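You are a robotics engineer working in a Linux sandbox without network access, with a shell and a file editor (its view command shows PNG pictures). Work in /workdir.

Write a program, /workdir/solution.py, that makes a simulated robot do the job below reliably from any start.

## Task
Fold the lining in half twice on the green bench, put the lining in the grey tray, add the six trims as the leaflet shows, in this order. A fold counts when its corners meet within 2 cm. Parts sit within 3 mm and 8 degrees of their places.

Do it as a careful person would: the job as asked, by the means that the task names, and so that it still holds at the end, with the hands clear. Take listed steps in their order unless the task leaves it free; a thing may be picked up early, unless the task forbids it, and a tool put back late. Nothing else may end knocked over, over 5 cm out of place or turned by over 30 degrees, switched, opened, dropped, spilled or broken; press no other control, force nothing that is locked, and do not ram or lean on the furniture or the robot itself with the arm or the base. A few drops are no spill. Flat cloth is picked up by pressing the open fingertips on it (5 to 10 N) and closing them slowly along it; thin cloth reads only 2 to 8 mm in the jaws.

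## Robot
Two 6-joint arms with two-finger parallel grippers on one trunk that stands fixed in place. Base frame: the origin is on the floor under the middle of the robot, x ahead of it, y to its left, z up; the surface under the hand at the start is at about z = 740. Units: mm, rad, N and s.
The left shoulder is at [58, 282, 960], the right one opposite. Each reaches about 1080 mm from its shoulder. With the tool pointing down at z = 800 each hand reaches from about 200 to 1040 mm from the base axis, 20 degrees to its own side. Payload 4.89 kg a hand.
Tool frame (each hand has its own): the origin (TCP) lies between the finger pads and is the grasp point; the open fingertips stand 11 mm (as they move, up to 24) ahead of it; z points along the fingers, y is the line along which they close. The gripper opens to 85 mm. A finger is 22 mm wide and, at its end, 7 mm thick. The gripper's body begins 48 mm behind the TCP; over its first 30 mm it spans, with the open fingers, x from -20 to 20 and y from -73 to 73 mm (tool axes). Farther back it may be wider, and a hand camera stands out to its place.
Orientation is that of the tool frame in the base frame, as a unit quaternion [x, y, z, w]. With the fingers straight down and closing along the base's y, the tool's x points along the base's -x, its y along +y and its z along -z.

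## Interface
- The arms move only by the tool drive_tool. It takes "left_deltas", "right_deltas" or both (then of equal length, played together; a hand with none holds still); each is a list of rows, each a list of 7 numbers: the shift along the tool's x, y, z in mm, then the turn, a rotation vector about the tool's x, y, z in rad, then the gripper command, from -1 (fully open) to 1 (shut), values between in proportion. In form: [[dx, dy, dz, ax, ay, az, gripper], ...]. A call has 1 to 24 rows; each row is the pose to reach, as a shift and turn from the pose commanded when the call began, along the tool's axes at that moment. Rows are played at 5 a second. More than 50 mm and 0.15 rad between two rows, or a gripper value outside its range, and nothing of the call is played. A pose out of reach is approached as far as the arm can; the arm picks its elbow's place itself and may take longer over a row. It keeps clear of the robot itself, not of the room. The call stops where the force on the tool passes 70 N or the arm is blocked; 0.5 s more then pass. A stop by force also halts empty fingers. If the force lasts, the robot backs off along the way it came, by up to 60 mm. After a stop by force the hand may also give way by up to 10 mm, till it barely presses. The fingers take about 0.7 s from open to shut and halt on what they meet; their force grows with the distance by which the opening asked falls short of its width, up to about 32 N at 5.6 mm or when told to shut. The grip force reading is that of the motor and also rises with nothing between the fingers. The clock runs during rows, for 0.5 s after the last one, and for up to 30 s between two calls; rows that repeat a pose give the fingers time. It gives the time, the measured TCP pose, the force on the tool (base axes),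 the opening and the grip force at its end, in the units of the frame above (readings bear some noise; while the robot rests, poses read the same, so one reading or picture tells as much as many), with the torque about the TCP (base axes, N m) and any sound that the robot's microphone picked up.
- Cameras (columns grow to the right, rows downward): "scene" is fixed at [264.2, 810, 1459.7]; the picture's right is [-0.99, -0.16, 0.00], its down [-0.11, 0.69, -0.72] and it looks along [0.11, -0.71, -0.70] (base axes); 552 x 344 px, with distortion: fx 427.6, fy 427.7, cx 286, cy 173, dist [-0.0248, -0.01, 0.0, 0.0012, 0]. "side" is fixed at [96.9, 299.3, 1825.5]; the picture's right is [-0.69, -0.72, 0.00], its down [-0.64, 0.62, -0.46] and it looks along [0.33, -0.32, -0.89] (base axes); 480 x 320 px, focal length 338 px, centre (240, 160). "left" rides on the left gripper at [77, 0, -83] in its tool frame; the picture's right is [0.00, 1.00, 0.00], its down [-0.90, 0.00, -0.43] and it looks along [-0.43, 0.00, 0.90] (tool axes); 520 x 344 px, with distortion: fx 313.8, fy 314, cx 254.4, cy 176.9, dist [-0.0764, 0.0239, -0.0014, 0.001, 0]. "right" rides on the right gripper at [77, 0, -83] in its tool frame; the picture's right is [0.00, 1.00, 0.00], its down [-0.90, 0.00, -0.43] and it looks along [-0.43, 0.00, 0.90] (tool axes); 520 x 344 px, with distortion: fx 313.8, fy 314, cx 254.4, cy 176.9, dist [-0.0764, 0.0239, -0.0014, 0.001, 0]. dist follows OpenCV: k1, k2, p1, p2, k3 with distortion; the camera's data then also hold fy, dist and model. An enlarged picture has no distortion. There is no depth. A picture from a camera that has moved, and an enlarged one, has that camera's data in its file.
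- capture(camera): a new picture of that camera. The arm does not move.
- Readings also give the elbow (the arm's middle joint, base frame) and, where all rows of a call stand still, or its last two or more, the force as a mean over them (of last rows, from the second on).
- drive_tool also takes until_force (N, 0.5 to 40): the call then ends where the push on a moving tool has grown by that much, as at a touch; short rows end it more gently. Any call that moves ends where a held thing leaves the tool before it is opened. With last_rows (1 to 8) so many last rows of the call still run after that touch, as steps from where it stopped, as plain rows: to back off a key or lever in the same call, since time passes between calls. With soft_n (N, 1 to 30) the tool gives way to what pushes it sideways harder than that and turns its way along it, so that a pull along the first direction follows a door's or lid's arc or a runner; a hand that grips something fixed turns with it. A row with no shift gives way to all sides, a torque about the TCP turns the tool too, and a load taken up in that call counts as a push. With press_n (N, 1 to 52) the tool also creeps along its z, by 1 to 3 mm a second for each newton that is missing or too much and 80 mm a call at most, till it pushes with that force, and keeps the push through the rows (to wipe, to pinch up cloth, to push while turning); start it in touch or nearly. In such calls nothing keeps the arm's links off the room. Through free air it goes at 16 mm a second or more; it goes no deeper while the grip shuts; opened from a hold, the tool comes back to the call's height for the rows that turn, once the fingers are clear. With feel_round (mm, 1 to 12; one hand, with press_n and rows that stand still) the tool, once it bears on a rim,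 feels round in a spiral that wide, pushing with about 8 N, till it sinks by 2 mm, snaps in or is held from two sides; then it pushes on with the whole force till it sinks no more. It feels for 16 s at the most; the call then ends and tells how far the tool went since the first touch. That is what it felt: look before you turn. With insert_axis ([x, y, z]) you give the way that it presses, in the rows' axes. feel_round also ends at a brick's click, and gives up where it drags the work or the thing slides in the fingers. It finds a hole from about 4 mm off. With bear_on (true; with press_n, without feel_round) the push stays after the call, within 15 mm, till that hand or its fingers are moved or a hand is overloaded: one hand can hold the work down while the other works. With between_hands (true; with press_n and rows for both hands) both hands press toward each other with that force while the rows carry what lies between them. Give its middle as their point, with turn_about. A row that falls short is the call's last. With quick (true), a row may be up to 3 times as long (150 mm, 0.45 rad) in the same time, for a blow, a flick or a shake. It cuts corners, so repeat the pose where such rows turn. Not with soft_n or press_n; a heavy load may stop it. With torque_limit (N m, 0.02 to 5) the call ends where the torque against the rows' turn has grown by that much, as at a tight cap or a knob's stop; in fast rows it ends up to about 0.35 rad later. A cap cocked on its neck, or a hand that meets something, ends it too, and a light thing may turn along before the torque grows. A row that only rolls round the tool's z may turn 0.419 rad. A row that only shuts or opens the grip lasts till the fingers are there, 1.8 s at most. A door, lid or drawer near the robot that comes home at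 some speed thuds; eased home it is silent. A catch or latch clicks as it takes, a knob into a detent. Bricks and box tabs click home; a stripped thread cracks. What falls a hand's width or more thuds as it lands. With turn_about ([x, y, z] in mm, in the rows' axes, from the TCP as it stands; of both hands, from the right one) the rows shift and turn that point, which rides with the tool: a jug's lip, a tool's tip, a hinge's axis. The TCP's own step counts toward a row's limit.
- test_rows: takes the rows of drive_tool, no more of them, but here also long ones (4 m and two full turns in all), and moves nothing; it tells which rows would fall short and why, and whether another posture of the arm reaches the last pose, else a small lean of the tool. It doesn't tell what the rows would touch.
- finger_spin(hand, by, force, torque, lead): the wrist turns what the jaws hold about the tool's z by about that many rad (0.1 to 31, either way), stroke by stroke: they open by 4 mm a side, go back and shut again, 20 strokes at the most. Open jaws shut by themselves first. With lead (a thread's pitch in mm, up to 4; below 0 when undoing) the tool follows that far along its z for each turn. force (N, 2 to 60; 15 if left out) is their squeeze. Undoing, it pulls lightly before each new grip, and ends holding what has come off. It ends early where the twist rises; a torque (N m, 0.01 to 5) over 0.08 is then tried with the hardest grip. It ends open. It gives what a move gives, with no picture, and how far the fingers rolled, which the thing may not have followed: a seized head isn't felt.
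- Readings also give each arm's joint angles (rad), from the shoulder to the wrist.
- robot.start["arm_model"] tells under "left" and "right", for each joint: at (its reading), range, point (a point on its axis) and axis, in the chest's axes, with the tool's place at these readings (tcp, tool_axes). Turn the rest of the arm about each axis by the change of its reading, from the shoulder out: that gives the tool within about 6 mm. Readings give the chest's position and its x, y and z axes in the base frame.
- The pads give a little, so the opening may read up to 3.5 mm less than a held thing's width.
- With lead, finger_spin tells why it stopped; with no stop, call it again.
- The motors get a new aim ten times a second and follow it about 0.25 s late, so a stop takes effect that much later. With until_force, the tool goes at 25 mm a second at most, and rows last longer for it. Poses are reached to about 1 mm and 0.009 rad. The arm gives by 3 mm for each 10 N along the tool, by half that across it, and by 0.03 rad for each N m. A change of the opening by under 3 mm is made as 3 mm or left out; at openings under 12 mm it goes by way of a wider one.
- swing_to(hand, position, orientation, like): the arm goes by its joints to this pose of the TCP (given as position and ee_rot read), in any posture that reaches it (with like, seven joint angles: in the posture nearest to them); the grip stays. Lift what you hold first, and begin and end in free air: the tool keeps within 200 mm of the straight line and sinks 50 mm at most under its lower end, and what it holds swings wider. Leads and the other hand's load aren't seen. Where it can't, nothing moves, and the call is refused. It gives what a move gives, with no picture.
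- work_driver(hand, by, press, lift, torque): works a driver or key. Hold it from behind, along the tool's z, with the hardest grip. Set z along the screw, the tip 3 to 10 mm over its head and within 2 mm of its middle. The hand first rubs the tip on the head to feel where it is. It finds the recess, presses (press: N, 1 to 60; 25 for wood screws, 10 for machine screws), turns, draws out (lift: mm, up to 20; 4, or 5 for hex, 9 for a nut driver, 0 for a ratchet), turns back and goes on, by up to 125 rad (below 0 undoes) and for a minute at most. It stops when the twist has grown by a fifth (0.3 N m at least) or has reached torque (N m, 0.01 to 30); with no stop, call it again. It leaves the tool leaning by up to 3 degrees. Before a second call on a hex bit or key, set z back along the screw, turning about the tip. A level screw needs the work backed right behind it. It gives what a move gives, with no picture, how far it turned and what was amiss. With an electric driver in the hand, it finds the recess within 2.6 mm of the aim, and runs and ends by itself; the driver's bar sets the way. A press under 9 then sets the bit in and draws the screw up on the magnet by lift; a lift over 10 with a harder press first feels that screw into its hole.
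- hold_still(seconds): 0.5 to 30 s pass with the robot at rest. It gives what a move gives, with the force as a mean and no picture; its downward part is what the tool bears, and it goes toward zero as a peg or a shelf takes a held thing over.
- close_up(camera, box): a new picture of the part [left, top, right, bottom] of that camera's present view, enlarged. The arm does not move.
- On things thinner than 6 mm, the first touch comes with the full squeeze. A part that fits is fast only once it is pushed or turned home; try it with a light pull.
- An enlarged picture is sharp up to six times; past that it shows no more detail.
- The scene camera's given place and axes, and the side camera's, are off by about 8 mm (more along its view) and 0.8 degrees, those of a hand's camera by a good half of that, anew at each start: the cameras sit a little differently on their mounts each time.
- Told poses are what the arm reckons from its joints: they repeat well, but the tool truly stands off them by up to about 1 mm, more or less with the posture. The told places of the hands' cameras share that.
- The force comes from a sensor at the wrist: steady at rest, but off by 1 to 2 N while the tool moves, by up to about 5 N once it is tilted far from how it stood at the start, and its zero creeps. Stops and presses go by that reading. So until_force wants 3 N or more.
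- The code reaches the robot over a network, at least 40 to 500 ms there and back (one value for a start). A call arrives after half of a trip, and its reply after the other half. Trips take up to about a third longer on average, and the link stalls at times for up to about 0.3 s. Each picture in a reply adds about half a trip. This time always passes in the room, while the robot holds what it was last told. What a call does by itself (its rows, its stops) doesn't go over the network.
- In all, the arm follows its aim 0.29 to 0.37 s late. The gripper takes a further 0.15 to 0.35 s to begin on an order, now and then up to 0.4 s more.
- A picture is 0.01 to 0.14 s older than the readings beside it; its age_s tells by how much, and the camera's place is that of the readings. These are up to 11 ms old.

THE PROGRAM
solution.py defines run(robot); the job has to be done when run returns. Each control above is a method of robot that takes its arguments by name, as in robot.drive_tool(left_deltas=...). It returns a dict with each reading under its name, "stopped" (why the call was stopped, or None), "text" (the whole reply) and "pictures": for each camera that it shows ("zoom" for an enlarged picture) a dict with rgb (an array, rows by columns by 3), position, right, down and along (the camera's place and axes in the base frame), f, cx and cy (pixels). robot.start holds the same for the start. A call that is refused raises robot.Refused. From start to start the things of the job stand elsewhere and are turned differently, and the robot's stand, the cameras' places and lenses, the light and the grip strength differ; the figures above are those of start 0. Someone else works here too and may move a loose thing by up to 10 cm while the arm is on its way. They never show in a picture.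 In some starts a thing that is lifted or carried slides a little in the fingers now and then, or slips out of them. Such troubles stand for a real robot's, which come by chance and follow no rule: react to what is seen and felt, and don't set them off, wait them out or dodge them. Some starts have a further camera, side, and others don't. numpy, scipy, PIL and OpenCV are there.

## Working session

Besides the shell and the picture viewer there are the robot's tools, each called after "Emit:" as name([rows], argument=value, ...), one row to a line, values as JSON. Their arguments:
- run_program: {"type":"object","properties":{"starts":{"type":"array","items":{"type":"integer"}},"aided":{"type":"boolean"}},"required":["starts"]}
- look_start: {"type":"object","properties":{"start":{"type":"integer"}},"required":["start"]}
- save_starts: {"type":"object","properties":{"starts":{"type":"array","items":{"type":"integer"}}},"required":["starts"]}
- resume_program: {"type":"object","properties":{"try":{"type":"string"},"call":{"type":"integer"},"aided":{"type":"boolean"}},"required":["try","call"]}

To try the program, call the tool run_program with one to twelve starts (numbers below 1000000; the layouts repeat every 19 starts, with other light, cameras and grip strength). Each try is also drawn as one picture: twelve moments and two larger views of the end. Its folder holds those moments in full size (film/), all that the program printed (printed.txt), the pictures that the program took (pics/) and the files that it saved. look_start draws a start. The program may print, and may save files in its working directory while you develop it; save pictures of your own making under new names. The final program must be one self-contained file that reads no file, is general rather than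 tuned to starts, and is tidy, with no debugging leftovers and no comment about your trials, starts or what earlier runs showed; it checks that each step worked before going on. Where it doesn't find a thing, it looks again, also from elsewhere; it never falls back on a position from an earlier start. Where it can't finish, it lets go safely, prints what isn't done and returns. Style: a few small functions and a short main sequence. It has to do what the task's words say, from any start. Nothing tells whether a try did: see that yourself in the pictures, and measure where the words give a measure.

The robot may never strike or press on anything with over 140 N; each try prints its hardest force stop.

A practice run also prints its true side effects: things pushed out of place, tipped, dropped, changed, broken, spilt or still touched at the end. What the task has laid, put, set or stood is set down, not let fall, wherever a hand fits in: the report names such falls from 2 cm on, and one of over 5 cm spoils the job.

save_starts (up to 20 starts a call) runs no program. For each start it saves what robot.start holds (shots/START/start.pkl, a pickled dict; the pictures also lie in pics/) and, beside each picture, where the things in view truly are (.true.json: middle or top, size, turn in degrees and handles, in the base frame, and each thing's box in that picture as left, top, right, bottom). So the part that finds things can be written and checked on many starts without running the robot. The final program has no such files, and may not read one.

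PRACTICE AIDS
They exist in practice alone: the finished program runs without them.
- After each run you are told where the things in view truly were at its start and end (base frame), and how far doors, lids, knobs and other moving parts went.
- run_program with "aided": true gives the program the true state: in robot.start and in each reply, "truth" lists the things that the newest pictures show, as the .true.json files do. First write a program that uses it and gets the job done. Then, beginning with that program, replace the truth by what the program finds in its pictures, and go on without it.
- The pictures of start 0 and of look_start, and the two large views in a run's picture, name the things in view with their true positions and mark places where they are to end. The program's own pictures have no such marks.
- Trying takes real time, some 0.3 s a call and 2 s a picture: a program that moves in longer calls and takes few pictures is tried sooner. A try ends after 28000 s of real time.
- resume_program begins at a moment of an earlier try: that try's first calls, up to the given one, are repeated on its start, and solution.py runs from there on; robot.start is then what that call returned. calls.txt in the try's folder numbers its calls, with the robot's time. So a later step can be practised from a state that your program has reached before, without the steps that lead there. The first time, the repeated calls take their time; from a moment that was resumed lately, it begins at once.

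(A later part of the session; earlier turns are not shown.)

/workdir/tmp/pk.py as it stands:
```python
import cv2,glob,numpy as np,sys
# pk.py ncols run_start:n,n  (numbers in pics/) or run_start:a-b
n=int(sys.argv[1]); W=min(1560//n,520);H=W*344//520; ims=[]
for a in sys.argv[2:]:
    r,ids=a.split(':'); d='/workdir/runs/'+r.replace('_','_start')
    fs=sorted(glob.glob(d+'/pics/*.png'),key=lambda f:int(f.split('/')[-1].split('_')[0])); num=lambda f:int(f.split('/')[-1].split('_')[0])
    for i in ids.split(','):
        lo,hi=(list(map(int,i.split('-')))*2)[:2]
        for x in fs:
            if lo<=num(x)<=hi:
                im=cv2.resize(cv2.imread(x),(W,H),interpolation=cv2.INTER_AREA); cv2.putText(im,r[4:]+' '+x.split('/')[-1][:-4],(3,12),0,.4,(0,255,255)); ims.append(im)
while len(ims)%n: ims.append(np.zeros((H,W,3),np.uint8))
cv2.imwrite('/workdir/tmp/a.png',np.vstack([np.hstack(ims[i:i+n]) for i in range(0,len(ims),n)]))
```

Emit:
run_program(starts=[1424,1425,1426,1427,1428,1429,1430,1431,1432,1433,1434,1435])

```text
start 1424: the program ran to its end; ended at 741 s after 465 calls; force stops 0; side effects: none; picture: runs/103_start1424/film.png
truly, at the start (base frame, mm): lining middle [455.0, -415.0, 754.0], its own corners [[419.0, -426.0, 741.0], [384.0, -369.0, 742.0], [472.0, -260.0, 741.0], [524.0, -518.0, 741.0]], 36% lying open; green bench top [670.0, 75.0, 740.0], turned 90.0 degrees; grey tray top [410.0, 120.0, 746.0], turned -90.0 degrees; small webbing roll middle [580.0, 369.0, 761.0], turned -60.0 degrees; small thread cone middle [481.0, 385.0, 788.0], turned 36.0 degrees; zip tape roll middle [480.0, 293.0, 764.0], turned -135.0 degrees; wound bobbin middle [412.0, 380.0, 755.0], turned -90.0 degrees; wound bobbin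 middle [382.0, 281.0, 755.0], turned -16.0 degrees; strap buckle middle [348.0, 382.0, 758.0], turned 25.0 degrees; tray leaflet middle [740.0, -60.0, 873.0], turned -90.0 degrees; grey tray middle [470.0, 120.0, 774.0], turned -90.0 degrees; trims board middle [465.0, 340.0, 747.0], turned -90.0 degrees
truly, at the end (base frame, mm): lining middle [414.0, 143.0, 750.0], its own corners [[490.0, 72.0, 748.0], [488.0, 71.0, 748.0], [491.0, 69.0, 747.0], [482.0, 69.0, 747.0]], 24% lying open; green bench top [670.0, 75.0, 740.0], turned 90.0 degrees; grey tray top [409.0, 120.0, 746.0], turned -90.0 degrees; small webbing roll middle [599.0, 205.0, 770.0], turned -94.0 degrees; small thread cone middle [602.0, 120.0, 797.0], turned 2.0 degrees; zip tape roll middle [598.0, 35.0, 773.0], turned 140.0 degrees; wound bobbin middle [543.0, 214.0, 764.0], turned -132.0 degrees; wound bobbin middle [543.0, 159.0, 764.0], turned 27.0 degrees; strap buckle middle [544.0, 74.0, 764.0], turned 90.0 degrees; grey tray middle [469.0, 120.0, 774.0], turned -90.0 degrees; tray leaflet middle [740.0, -60.0, 873.0], turned -90.0 degrees; trims board middle [465.0, 340.0, 747.0], turned -90.0 degrees

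start 1425: the program ran to its end; ended at 855 s after 510 calls; force stops 1, the hardest at 70 N; side effects: none; picture: runs/103_start1425/film.png
truly, at the start (base frame, mm): lining middle [407.0, -355.0, 753.0], its own corners [[380.0, -401.0, 741.0], [317.0, -346.0, 741.0], [361.0, -203.0, 741.0], [522.0, -417.0, 741.0]], 38% lying open; green bench top [620.0, 125.0, 740.0], turned 90.0 degrees; grey tray top [360.0, 170.0, 746.0], turned -90.0 degrees; small webbing roll middle [540.0, 433.0, 761.0], turned -9.0 degrees; small thread cone middle [466.0, 446.0, 788.0], turned -84.0 degrees; zip tape roll middle [418.0, 368.0, 764.0], turned -84.0 degrees; wound bobbin middle [406.0, 421.0, 755.0], turned 35.0 degrees; wound bobbin middle [357.0, 361.0, 755.0], turned -50.0 degrees; strap buckle middle [247.0, 392.0, 755.0], turned 75.0 degrees; tray leaflet middle [690.0, -10.0, 873.0], turned -90.0 degrees; grey tray middle [420.0, 170.0, 774.0], turned -90.0 degrees; roll of pouch cloth middle [854.0, -400.0, 782.0], turned -180.0 degrees; trims board middle [400.0, 401.0, 747.0], turned -84.0 degrees
truly, at the end (base frame, mm): lining middle [353.0, 200.0, 749.0], its own corners [[412.0, 116.0, 747.0], [408.0, 110.0, 747.0], [417.0, 116.0, 749.0], [415.0, 117.0, 748.0]], 26% lying open; green bench top [620.0, 125.0, 740.0], turned 90.0 degrees; grey tray top [359.0, 170.0, 746.0], turned -90.0 degrees; small webbing roll middle [549.0, 255.0, 770.0], turned -44.0 degrees; small thread cone middle [551.0, 169.0, 797.0], turned -122.0 degrees; zip tape roll middle [549.0, 85.0, 773.0], turned -144.0 degrees; wound bobbin middle [494.0, 210.0, 764.0], turned 6.0 degrees; wound bobbin middle [493.0, 265.0, 764.0], turned -72.0 degrees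; strap buckle middle [494.0, 124.0, 764.0], turned -91.0 degrees; grey tray middle [419.0, 170.0, 774.0], turned -90.0 degrees; tray leaflet middle [690.0, -10.0, 873.0], turned -90.0 degrees; trims board middle [399.0, 401.0, 747.0], turned -84.0 degrees

start 1426: the program ran to its end; ended at 1018 s after 552 calls; force stops 0; side effects: none; picture: runs/103_start1426/film.png
truly, at the start (base frame, mm): lining middle [535.0, -412.0, 753.0], its own corners [[492.0, -449.0, 741.0], [447.0, -378.0, 741.0], [543.0, -260.0, 741.0], [618.0, -510.0, 741.0]], 39% lying open; green bench top [670.0, 75.0, 740.0], turned 90.0 degrees; grey tray top [410.0, 120.0, 746.0], turned -90.0 degrees; small webbing roll middle [586.0, 300.0, 761.0], turned -94.0 degrees; small thread cone middle [585.0, 474.0, 759.0], turned 177.0 degrees; zip tape roll middle [476.0, 308.0, 764.0], turned -94.0 degrees; wound bobbin middle [457.0, 366.0, 755.0], turned 154.0 degrees; wound bobbin middle [401.0, 367.0, 755.0], turned 131.0 degrees; strap buckle middle [313.0, 346.0, 757.0], turned -23.0 degrees; tray leaflet middle [740.0, -60.0, 873.0], turned -90.0 degrees; grey tray middle [470.0, 120.0, 774.0], turned -90.0 degrees; roll of pouch cloth middle [904.0, -450.0, 782.0], turned -180.0 degrees; trims board middle [464.0, 344.0, 747.0], turned -94.0 degrees; roll of pouch cloth middle [1019.0, -460.0, 790.0], turned -180.0 degrees
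truly, at the end (base frame, mm): lining middle [403.0, 111.0, 750.0], its own corners [[459.0, 22.0, 748.0], [460.0, 20.0, 747.0], [457.0, 28.0, 749.0], [465.0, 38.0, 748.0]], 26% lying open; green bench top [670.0, 75.0, 740.0], turned 90.0 degrees; grey tray top [408.0, 121.0, 746.0], turned -90.0 degrees; small webbing roll middle [598.0, 207.0, 770.0], turned -101.0 degrees; small thread cone middle [601.0, 122.0, 797.0], turned 92.0 degrees; zip tape roll middle [598.0, 37.0, 773.0], turned -114.0 degrees; wound bobbin middle [541.0, 161.0, 764.0], turned 133.0 degrees; wound bobbin middle [541.0, 216.0, 764.0], turned 87.0 degrees; strap buckle middle [543.0, 76.0, 764.0], turned -90.0 degrees; grey tray middle [468.0, 121.0, 774.0], turned -90.0 degrees; tray leaflet middle [740.0, -60.0, 873.0], turned -90.0 degrees; trims board middle [464.0, 344.0, 747.0], turned -94.0 degrees

start 1427: the program ran to its end; ended at 1177 s after 700 calls; force stops 0; side effects: none; picture: runs/103_start1427/film.png
truly, at the start (base frame, mm): lining middle [426.0, -448.0, 758.0], its own corners [[394.0, -480.0, 741.0], [342.0, -437.0, 755.0], [368.0, -394.0, 745.0], [524.0, -515.0, 741.0]], 27% lying open; green bench top [620.0, 125.0, 740.0], turned 90.0 degrees; grey tray top [360.0, 170.0, 746.0], turned -90.0 degrees; small webbing roll middle [582.0, 346.0, 760.0], turned -114.0 degrees; small thread cone middle [529.0, 421.0, 788.0], turned 93.0 degrees; zip tape roll middle [418.0, 372.0, 764.0], turned -18.0 degrees; wound bobbin middle [312.0, 428.0, 755.0], turned -132.0 degrees; wound bobbin middle [407.0, 433.0, 755.0], turned 87.0 degrees; strap buckle middle [295.0, 350.0, 759.0], turned 19.0 degrees; tray leaflet middle [690.0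, -10.0, 873.0], turned -90.0 degrees; roll of pouch cloth middle [854.0, -400.0, 782.0], turned -180.0 degrees; trims board middle [415.0, 390.0, 747.0], turned -90.0 degrees; grey tray middle [420.0, 170.0, 774.0], turned -90.0 degrees
truly, at the end (base frame, mm): lining middle [357.0, 188.0, 750.0], its own corners [[428.0, 108.0, 747.0], [424.0, 104.0, 747.0], [436.0, 118.0, 749.0], [432.0, 124.0, 748.0]], 26% lying open; green bench top [620.0, 125.0, 740.0], turned 90.0 degrees; grey tray top [357.0, 174.0, 746.0], turned -91.0 degrees; small webbing roll middle [548.0, 257.0, 770.0], turned -144.0 degrees; small thread cone middle [550.0, 172.0, 797.0], turned 67.0 degrees; zip tape roll middle [545.0, 87.0, 773.0], turned -67.0 degrees; wound bobbin middle [491.0, 213.0, 764.0], turned -174.0 degrees; wound bobbin middle [492.0, 268.0, 764.0], turned 65.0 degrees; strap buckle middle [491.0, 129.0, 764.0], turned -91.0 degrees; grey tray middle [417.0, 174.0, 774.0], turned -91.0 degrees; tray leaflet middle [690.0, -10.0, 873.0], turned -90.0 degrees; trims board middle [415.0, 390.0, 747.0], turned -90.0 degrees

start 1428: the program ran to its end; ended at 733 s after 468 calls; force stops 0; side effects: none; picture: runs/103_start1428/film.png
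truly, at the start (base frame, mm): lining middle [524.0, -470.0, 755.0], its own corners [[509.0, -512.0, 741.0], [434.0, -485.0, 744.0], [473.0, -320.0, 741.0], [630.0, -528.0, 741.0]], 36% lying open; green bench top [720.0, 25.0, 740.0], turned 90.0 degrees; grey tray top [460.0, 70.0, 746.0], turned -90.0 degrees; small webbing roll middle [608.0, 373.0, 760.0], turned -4.0 degrees; small thread cone middle [434.0, 339.0, 788.0], turned 68.0 degrees; zip tape roll middle [547.0, 258.0, 764.0], turned -88.0 degrees; wound bobbin middle [497.0, 314.0, 755.0], turned 154.0 degrees; wound bobbin middle [479.0, 265.0, 755.0], turned -88.0 degrees; strap buckle middle [361.0, 263.0, 753.0], turned -165.0 degrees; grey tray middle [520.0, 70.0, 774.0], turned -90.0 degrees; trims board middle [531.0, 292.0, 747.0], turned -88.0 degrees; tray leaflet middle [790.0, -110.0, 873.0], turned -90.0 degrees; roll of pouch cloth middle [954.0, -500.0, 782.0], turned -180.0 degrees
truly, at the end (base frame, mm): lining middle [452.0, 70.0, 750.0], its own corners [[493.0, -25.0, 748.0], [500.0, -28.0, 747.0], [516.0, -11.0, 747.0], [510.0, -12.0, 747.0]], 26% lying open; green bench top [720.0, 25.0, 740.0], turned 90.0 degrees; grey tray top [458.0, 71.0, 746.0], turned -90.0 degrees; small webbing roll middle [648.0, 157.0, 770.0], turned -102.0 degrees; small thread cone middle [651.0, 72.0, 797.0], turned 42.0 degrees; zip tape roll middle [648.0, -13.0, 773.0], turned -124.0 degrees; wound bobbin middle [592.0, 112.0, 764.0], turned 113.0 degrees; wound bobbin middle [592.0, 167.0, 764.0], turned -104.0 degrees; strap buckle middle [593.0, 26.0, 764.0], turned 89.0 degrees; grey tray middle [518.0, 71.0, 774.0], turned -90.0 degrees; tray leaflet middle [790.0, -110.0,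 873.0], turned -90.0 degrees; trims board middle [531.0, 292.0, 747.0], turned -88.0 degrees

start 1429: the program ran to its end; ended at 824 s after 479 calls; force stops 1, the hardest at 70 N; side effects: none; picture: runs/103_start1429/film.png
truly, at the start (base frame, mm): lining middle [366.0, -433.0, 759.0], its own corners [[320.0, -468.0, 741.0], [298.0, -389.0, 747.0], [323.0, -369.0, 760.0], [451.0, -514.0, 741.0]], 27% lying open; green bench top [620.0, 125.0, 740.0], turned 90.0 degrees; grey tray top [360.0, 170.0, 746.0], turned -90.0 degrees; small webbing roll middle [543.0, 357.0, 761.0], turned 56.0 degrees; small thread cone middle [482.0, 448.0, 788.0], turned -81.0 degrees; zip tape roll middle [435.0, 351.0, 764.0], turned 38.0 degrees; wound bobbin middle [394.0, 424.0, 755.0], turned -47.0 degrees; wound bobbin middle [351.0, 334.0, 755.0], turned 75.0 degrees; strap buckle middle [274.0, 421.0, 759.0], turned -33.0 degrees; tray leaflet middle [691.0, -38.0, 873.0], turned -90.0 degrees; grey tray middle [420.0, 170.0, 774.0], turned -90.0 degrees; trims board middle [396.0, 383.0, 747.0], turned -91.0 degrees
truly, at the end (base frame, mm): lining middle [364.0, 190.0, 750.0], its own corners [[439.0, 117.0, 748.0], [437.0, 115.0, 747.0], [440.0, 121.0, 750.0], [437.0, 121.0, 749.0]], 25% lying open; green bench top [620.0, 125.0, 740.0], turned 90.0 degrees; grey tray top [360.0, 169.0, 746.0], turned -90.0 degrees; small webbing roll middle [550.0, 254.0, 770.0], turned 48.0 degrees; small thread cone middle [553.0, 170.0, 797.0], turned -122.0 degrees; zip tape roll middle [549.0, 85.0, 773.0], turned -11.0 degrees; wound bobbin middle [494.0, 264.0, 764.0], turned -72.0 degrees; wound bobbin middle [494.0, 209.0, 764.0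], turned 7.0 degrees; strap buckle middle [494.0, 124.0, 764.0], turned 90.0 degrees; grey tray middle [420.0, 170.0, 774.0], turned -90.0 degrees; tray leaflet middle [691.0, -38.0, 873.0], turned -90.0 degrees; trims board middle [396.0, 383.0, 747.0], turned -91.0 degrees

start 1430: the program ran to its end; ended at 1062 s after 676 calls; force stops 1, the hardest at 70 N; side effects: none; picture: runs/103_start1430/film.png
truly, at the start (base frame, mm): lining middle [456.0, -364.0, 753.0], its own corners [[418.0, -397.0, 741.0], [369.0, -333.0, 741.0], [444.0, -219.0, 741.0], [556.0, -455.0, 741.0]], 38% lying open; green bench top [620.0, 125.0, 740.0], turned 90.0 degrees; grey tray top [360.0, 170.0, 746.0], turned -90.0 degrees; small webbing roll middle [545.0, 360.0, 761.0], turned -87.0 degrees; small thread cone middle [517.0, 528.0, 759.0], turned -20.0 degrees; zip tape roll middle [421.0, 362.0, 764.0], turned 98.0 degrees; wound bobbin middle [363.0, 426.0, 755.0], turned -87.0 degrees; wound bobbin middle [336.0, 363.0, 755.0], turned 163.0 degrees; strap buckle middle [274.0, 382.0, 758.0], turned 118.0 degrees; tray leaflet middle [690.0, -10.0, 873.0], turned -90.0 degrees; trims board middle [418.0, 389.0, 747.0], turned -87.0 degrees; grey tray middle [420.0, 170.0, 774.0], turned -90.0 degrees
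truly, at the end (base frame, mm): lining middle [368.0, 193.0, 750.0], its own corners [[447.0, 125.0, 749.0], [445.0, 123.0, 748.0], [445.0, 121.0, 747.0], [440.0, 120.0, 747.0]], 25% lying open; green bench top [620.0, 125.0, 740.0], turned 90.0 degrees; grey tray top [359.0, 170.0, 746.0], turned -90.0 degrees; small webbing roll middle [549.0, 254.0, 770.0], turned -92.0 degrees; small thread cone middle [552.0, 169.0, 797.0], turned -1.0 degrees; zip tape roll middle [548.0, 84.0, 773.0], turned 46.0 degrees; wound bobbin middle [494.0, 264.0, 764.0], turned -97.0 degrees; wound bobbin middle [494.0, 209.0, 764.0], turned 113.0 degrees; strap buckle middle [493.0, 124.0, 764.0], turned 90.0 degrees; grey tray middle [419.0, 170.0, 774.0], turned -90.0 degrees; tray leaflet middle [690.0, -10.0, 873.0], turned -90.0 degrees; trims board middle [418.0, 388.0, 747.0], turned -87.0 degrees

start 1431: the program ran to its end; ended at 1224 s after 735 calls; force stops 0; side effects: none; picture: runs/103_start1431/film.png
truly, at the start (base frame, mm): lining middle [458.0, -534.0, 754.0], its own corners [[429.0, -572.0, 741.0], [367.0, -522.0, 742.0], [404.0, -438.0, 749.0], [570.0, -592.0, 741.0]], 33% lying open; green bench top [620.0, 25.0, 740.0], turned 90.0 degrees; grey tray top [360.0, 70.0, 746.0], turned -90.0 degrees; small webbing roll middle [564.0, 312.0, 761.0], turned 98.0 degrees; small thread cone middle [442.0, 431.0, 759.0], turned -173.0 degrees; zip tape roll middle [418.0, 240.0, 764.0], turned -80.0 degrees; wound bobbin middle [317.0, 251.0, 755.0], turned -170.0 degrees; wound bobbin middle [321.0, 328.0, 755.0], turned 23.0 degrees; strap buckle middle [245.0, 306.0, 752.0], turned -90.0 degrees; tray leaflet middle [690.0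, -110.0, 873.0], turned -90.0 degrees; grey tray middle [420.0, 70.0, 774.0], turned -90.0 degrees; trims board middle [415.0, 290.0, 747.0], turned -90.0 degrees
truly, at the end (base frame, mm): lining middle [361.0, 93.0, 749.0], its own corners [[438.0, 21.0, 749.0], [436.0, 21.0, 748.0], [438.0, 19.0, 747.0], [433.0, 19.0, 747.0]], 25% lying open; grey tray top [360.0, 70.0, 746.0], turned -90.0 degrees; small webbing roll middle [550.0, 156.0, 770.0], turned 86.0 degrees; small thread cone middle [680.0, 204.0, 779.0], turned 46.0 degrees; zip tape roll middle [418.0, 240.0, 764.0], turned -80.0 degrees; wound bobbin middle [317.0, 251.0, 755.0], turned -170.0 degrees; wound bobbin middle [321.0, 328.0, 755.0], turned 23.0 degrees; strap buckle middle [245.0, 306.0, 752.0], turned -90.0 degrees; trims board middle [415.0, 290.0, 747.0], turned -90.0 degrees; grey tray middle [420.0, 70.0, 774.0], turned -90.0 degrees; tray leaflet middle [690.0, -110.0, 873.0], turned -90.0 degrees
Stopped, as the thread cone could not be put in its place. Not done: add the thread cone, add the zip tape roll, add the bobbin, add the bobbin, add the buckle.

start 1432: the program ran to its end; ended at 919 s after 531 calls; force stops 0; side effects: none; picture: runs/103_start1432/film.png
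truly, at the start (base frame, mm): lining middle [359.0, -552.0, 758.0], its own corners [[320.0, -564.0, 741.0], [282.0, -499.0, 750.0], [344.0, -476.0, 791.0], [409.0, -661.0, 741.0]], 29% lying open; green bench top [620.0, 25.0, 740.0], turned 90.0 degrees; grey tray top [360.0, 70.0, 746.0], turned -90.0 degrees; small webbing roll middle [563.0, 351.0, 761.0], turned -111.0 degrees; small thread cone middle [469.0, 332.0, 788.0], turned -87.0 degrees; zip tape roll middle [418.0, 257.0, 764.0], turned -87.0 degrees; wound bobbin middle [400.0, 317.0, 755.0], turned -38.0 degrees; wound bobbin middle [350.0, 264.0, 755.0], turned -87.0 degrees; strap buckle middle [271.0, 353.0, 755.0], turned 64.0 degrees; grey tray middle [420.0, 70.0, 774.0], turned -90.0 degrees; tray leaflet middle [690.0, -110.0, 873.0], turned -90.0 degrees; trims board middle [401.0, 291.0, 747.0], turned -87.0 degrees; roll of pouch cloth middle [854.0, -500.0, 782.0], turned -180.0 degrees
truly, at the end (base frame, mm): lining middle [359.0, 82.0, 749.0], its own corners [[416.0, -9.0, 747.0], [417.0, -8.0, 747.0], [402.0, -2.0, 750.0], [414.0, -4.0, 749.0]], 26% lying open; green bench top [620.0, 25.0, 740.0], turned 90.0 degrees; grey tray top [360.0, 73.0, 746.0], turned -91.0 degrees; small webbing roll middle [552.0, 156.0, 770.0], turned -126.0 degrees; small thread cone middle [554.0, 71.0, 797.0], turned -118.0 degrees; zip tape roll middle [550.0, -14.0, 773.0], turned -116.0 degrees; wound bobbin middle [495.0, 167.0, 764.0], turned -75.0 degrees; wound bobbin middle [495.0, 111.0, 764.0], turned -109.0 degrees; strap buckle middle [495.0, 26.0, 764.0], turned -91.0 degrees; grey tray middle [420.0, 72.0, 774.0], turned -91.0 degrees; tray leaflet middle [690.0, -110.0,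 873.0], turned -90.0 degrees; trims board middle [401.0, 291.0, 747.0], turned -87.0 degrees

start 1433: the program ran to its end; ended at 960 s after 587 calls; force stops 0; side effects: none; picture: runs/103_start1433/film.png
truly, at the start (base frame, mm): lining middle [442.0, -526.0, 756.0], its own corners [[397.0, -546.0, 741.0], [368.0, -474.0, 748.0], [443.0, -446.0, 747.0], [493.0, -634.0, 741.0]], 32% lying open; green bench top [670.0, 75.0, 740.0], turned 90.0 degrees; grey tray top [410.0, 120.0, 746.0], turned -90.0 degrees; small webbing roll middle [634.0, 401.0, 759.0], turned -174.0 degrees; small thread cone middle [489.0, 402.0, 788.0], turned -18.0 degrees; zip tape roll middle [480.0, 305.0, 764.0], turned -90.0 degrees; wound bobbin middle [418.0, 344.0, 755.0], turned 171.0 degrees; wound bobbin middle [373.0, 383.0, 755.0], turned -103.0 degrees; strap buckle middle [565.0, 313.0, 755.0], turned 3.0 degrees; tray leaflet middle [740.0, -60.0, 873.0], turned -90.0 degrees; trims board middle [465.0, 340.0, 747.0], turned -90.0 degrees; grey tray middle [470.0, 120.0, 774.0], turned -90.0 degrees
truly, at the end (base frame, mm): lining middle [400.0, 95.0, 750.0], its own corners [[450.0, 4.0, 747.0], [431.0, 0.0, 746.0], [446.0, 6.0, 753.0], [445.0, 0.0, 748.0]], 25% lying open; green bench top [670.0, 75.0, 740.0], turned 90.0 degrees; grey tray top [408.0, 120.0, 746.0], turned -90.0 degrees; small webbing roll middle [597.0, 204.0, 770.0], turned 176.0 degrees; small thread cone middle [601.0, 120.0, 797.0], turned -51.0 degrees; zip tape roll middle [597.0, 35.0, 773.0], turned -131.0 degrees; wound bobbin middle [542.0, 214.0, 764.0], turned -172.0 degrees; wound bobbin middle [542.0, 160.0, 764.0], turned -132.0 degrees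; strap buckle middle [543.0, 75.0, 764.0], turned -90.0 degrees; grey tray middle [468.0, 120.0, 774.0], turned -90.0 degrees; tray leaflet middle [740.0, -60.0, 873.0], turned -90.0 degrees; trims board middle [464.0, 341.0, 747.0], turned -90.0 degrees

start 1434: the program ran to its end; ended at 876 s after 520 calls; force stops 0; side effects: none; picture: runs/103_start1434/film.png
truly, at the start (base frame, mm): lining middle [388.0, -389.0, 755.0], its own corners [[360.0, -418.0, 741.0], [299.0, -371.0, 745.0], [355.0, -286.0, 741.0], [481.0, -476.0, 741.0]], 32% lying open; green bench top [620.0, 175.0, 740.0], turned 90.0 degrees; grey tray top [360.0, 220.0, 746.0], turned -90.0 degrees; small webbing roll middle [570.0, 451.0, 761.0], turned 163.0 degrees; small thread cone middle [461.0, 476.0, 788.0], turned -113.0 degrees; zip tape roll middle [417.0, 391.0, 764.0], turned -4.0 degrees; wound bobbin middle [399.0, 465.0, 755.0], turned 105.0 degrees; wound bobbin middle [362.0, 415.0, 755.0], turned -90.0 degrees; strap buckle middle [279.0, 424.0, 759.0], turned 163.0 degrees; tray leaflet middle [690.0, 40.0, 873.0], turned -90.0 degrees; trims board middle [415.0, 440.0, 747.0], turned -90.0 degrees; grey tray middle [420.0, 220.0, 774.0], turned -90.0 degrees
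truly, at the end (base frame, mm): lining middle [358.0, 207.0, 751.0], its own corners [[402.0, 115.0, 747.0], [403.0, 115.0, 747.0], [399.0, 121.0, 749.0], [403.0, 119.0, 748.0]], 24% lying open; green bench top [620.0, 175.0, 740.0], turned 90.0 degrees; grey tray top [359.0, 220.0, 746.0], turned -90.0 degrees; small webbing roll middle [549.0, 305.0, 770.0], turned 144.0 degrees; small thread cone middle [552.0, 220.0, 797.0], turned -150.0 degrees; zip tape roll middle [549.0, 135.0, 773.0], turned 11.0 degrees; wound bobbin middle [493.0, 261.0, 764.0], turned 72.0 degrees; wound bobbin middle [493.0, 315.0, 764.0], turned -109.0 degrees; strap buckle middle [494.0, 175.0, 764.0], turned 90.0 degrees; grey tray middle [419.0, 220.0, 774.0], turned -90.0 degrees; tray leaflet middle [690.0, 40.0, 873.0], turned -90.0 degrees; trims board middle [415.0, 440.0, 747.0], turned -90.0 degrees

start 1435: the program ran to its end; ended at 902 s after 516 calls; force stops 0; side effects: none; picture: runs/103_start1435/film.png
truly, at the start (base frame, mm): lining middle [487.0, -411.0, 754.0], its own corners [[447.0, -431.0, 741.0], [411.0, -368.0, 745.0], [550.0, -257.0, 741.0], [549.0, -514.0, 741.0]], 37% lying open; green bench top [670.0, 75.0, 740.0], turned 90.0 degrees; grey tray top [410.0, 120.0, 746.0], turned -90.0 degrees; small webbing roll middle [603.0, 414.0, 760.0], turned 78.0 degrees; small thread cone middle [338.0, 397.0, 788.0], turned 24.0 degrees; zip tape roll middle [472.0, 302.0, 764.0], turned -90.0 degrees; wound bobbin middle [466.0, 378.0, 755.0], turned 28.0 degrees; wound bobbin middle [405.0, 376.0, 755.0], turned 53.0 degrees; strap buckle middle [303.0, 286.0, 755.0], turned 1.0 degrees; tray leaflet middle [740.0,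 -60.0, 873.0], turned -90.0 degrees; grey tray middle [470.0, 120.0, 774.0], turned -90.0 degrees; trims board middle [457.0, 337.0, 747.0], turned -90.0 degrees
truly, at the end (base frame, mm): lining middle [409.0, 144.0, 751.0], its own corners [[476.0, 69.0, 749.0], [473.0, 66.0, 748.0], [479.0, 65.0, 747.0], [474.0, 64.0, 747.0]], 23% lying open; green bench top [670.0, 75.0, 740.0], turned 90.0 degrees; grey tray top [406.0, 119.0, 746.0], turned -90.0 degrees; small webbing roll middle [596.0, 203.0, 770.0], turned 11.0 degrees; small thread cone middle [599.0, 119.0, 797.0], turned -27.0 degrees; zip tape roll middle [595.0, 34.0, 773.0], turned -129.0 degrees; wound bobbin middle [540.0, 213.0, 764.0], turned -3.0 degrees; wound bobbin middle [540.0, 159.0, 764.0], turned 26.0 degrees; strap buckle middle [541.0, 73.0, 764.0], turned 90.0 degrees; grey tray middle [466.0, 119.0, 774.0], turned -90.0 degrees; tray leaflet middle [740.0, -60.0, 873.0], turned -90.0 degrees; trims board middle [457.0, 336.0, 747.0], turned -89.0 degrees
```

```bash
cd /workdir; for s in 1431 1428 1427; do echo $s; ls runs/103_start$s/pics | grep png | sed 's/.png//; s/_left/l/; s/_right/r/; s/_zoom/z/' | sort -n | tail -n +22 | head -75 | tr '\n' ' '; echo; done
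```

```text
1431
089r 099r 109r 119r 129r 138r 148r 157r 160r 169r 178r 187r 205r 214l 217l 224l 227l 242r 247l 250l 251z 254l 255z 268l 271l 276l 279l 282l 283z 286l 287z 290l 298l 307l 308z 311l 312z 316l 320l 323l 324z 327l 328z 331l 346l 349l 352l 353z 356l 357z 361l 369l 372l 373z 376l 377z 380l 383l 387l 388z 391l 392z 395l 410l 413l 416l 417z 420l 421z 424l 430l 433l 437l 438z 441l 
1428
088r 098r 108r 117r 127r 136r 155r 164l 167l 175l 178l 194r 198l 201l 202z 205l 206z 220l 223l 231l 234l 245l 248l 252l 255l 258l 259z 263l 264z 267l 274l 284l 285z 288l 289z 293l 297l 300l 301z 304l 305z 308l 316l 324l 325z 328l 329z 333l 336l 339l 340z 343l 344z 347l 354l 358l 361l 362z 365l 366z 369l 376l 386l 387z 390l 391z 395l 398l 401l 402z 405l 406z 410l 417l 426l 
1427
082r 092r 102r 112r 122r 131r 141r 150r 159r 168r 177r 186r 195r 204r 213r 228r 231r 240r 249r 257r 266r 275r 283r 292r 301r 309r 318r 326r 335r 343r 352r 360r 369r 385r 394l 397l 403l 407l 421r 426l 429l 430z 433l 434z 447l 450l 457l 460l 464l 467l 471l 472z 475l 476z 479l 486l 495l 496z 499l 500z 505l 508l 511l 512z 515l 516z 519l 526l 535l 536z 539l 540z 543l 546l 549l 
```

```bash
cd /workdir; python3 tmp/pk.py 6 103_1431:316-560; cp tmp/a.png tmp/b.png; python3 tmp/pk.py 5 103_1428:155-194,220-248 103_1427:385,421,447-460
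```

```text
(no output)
```

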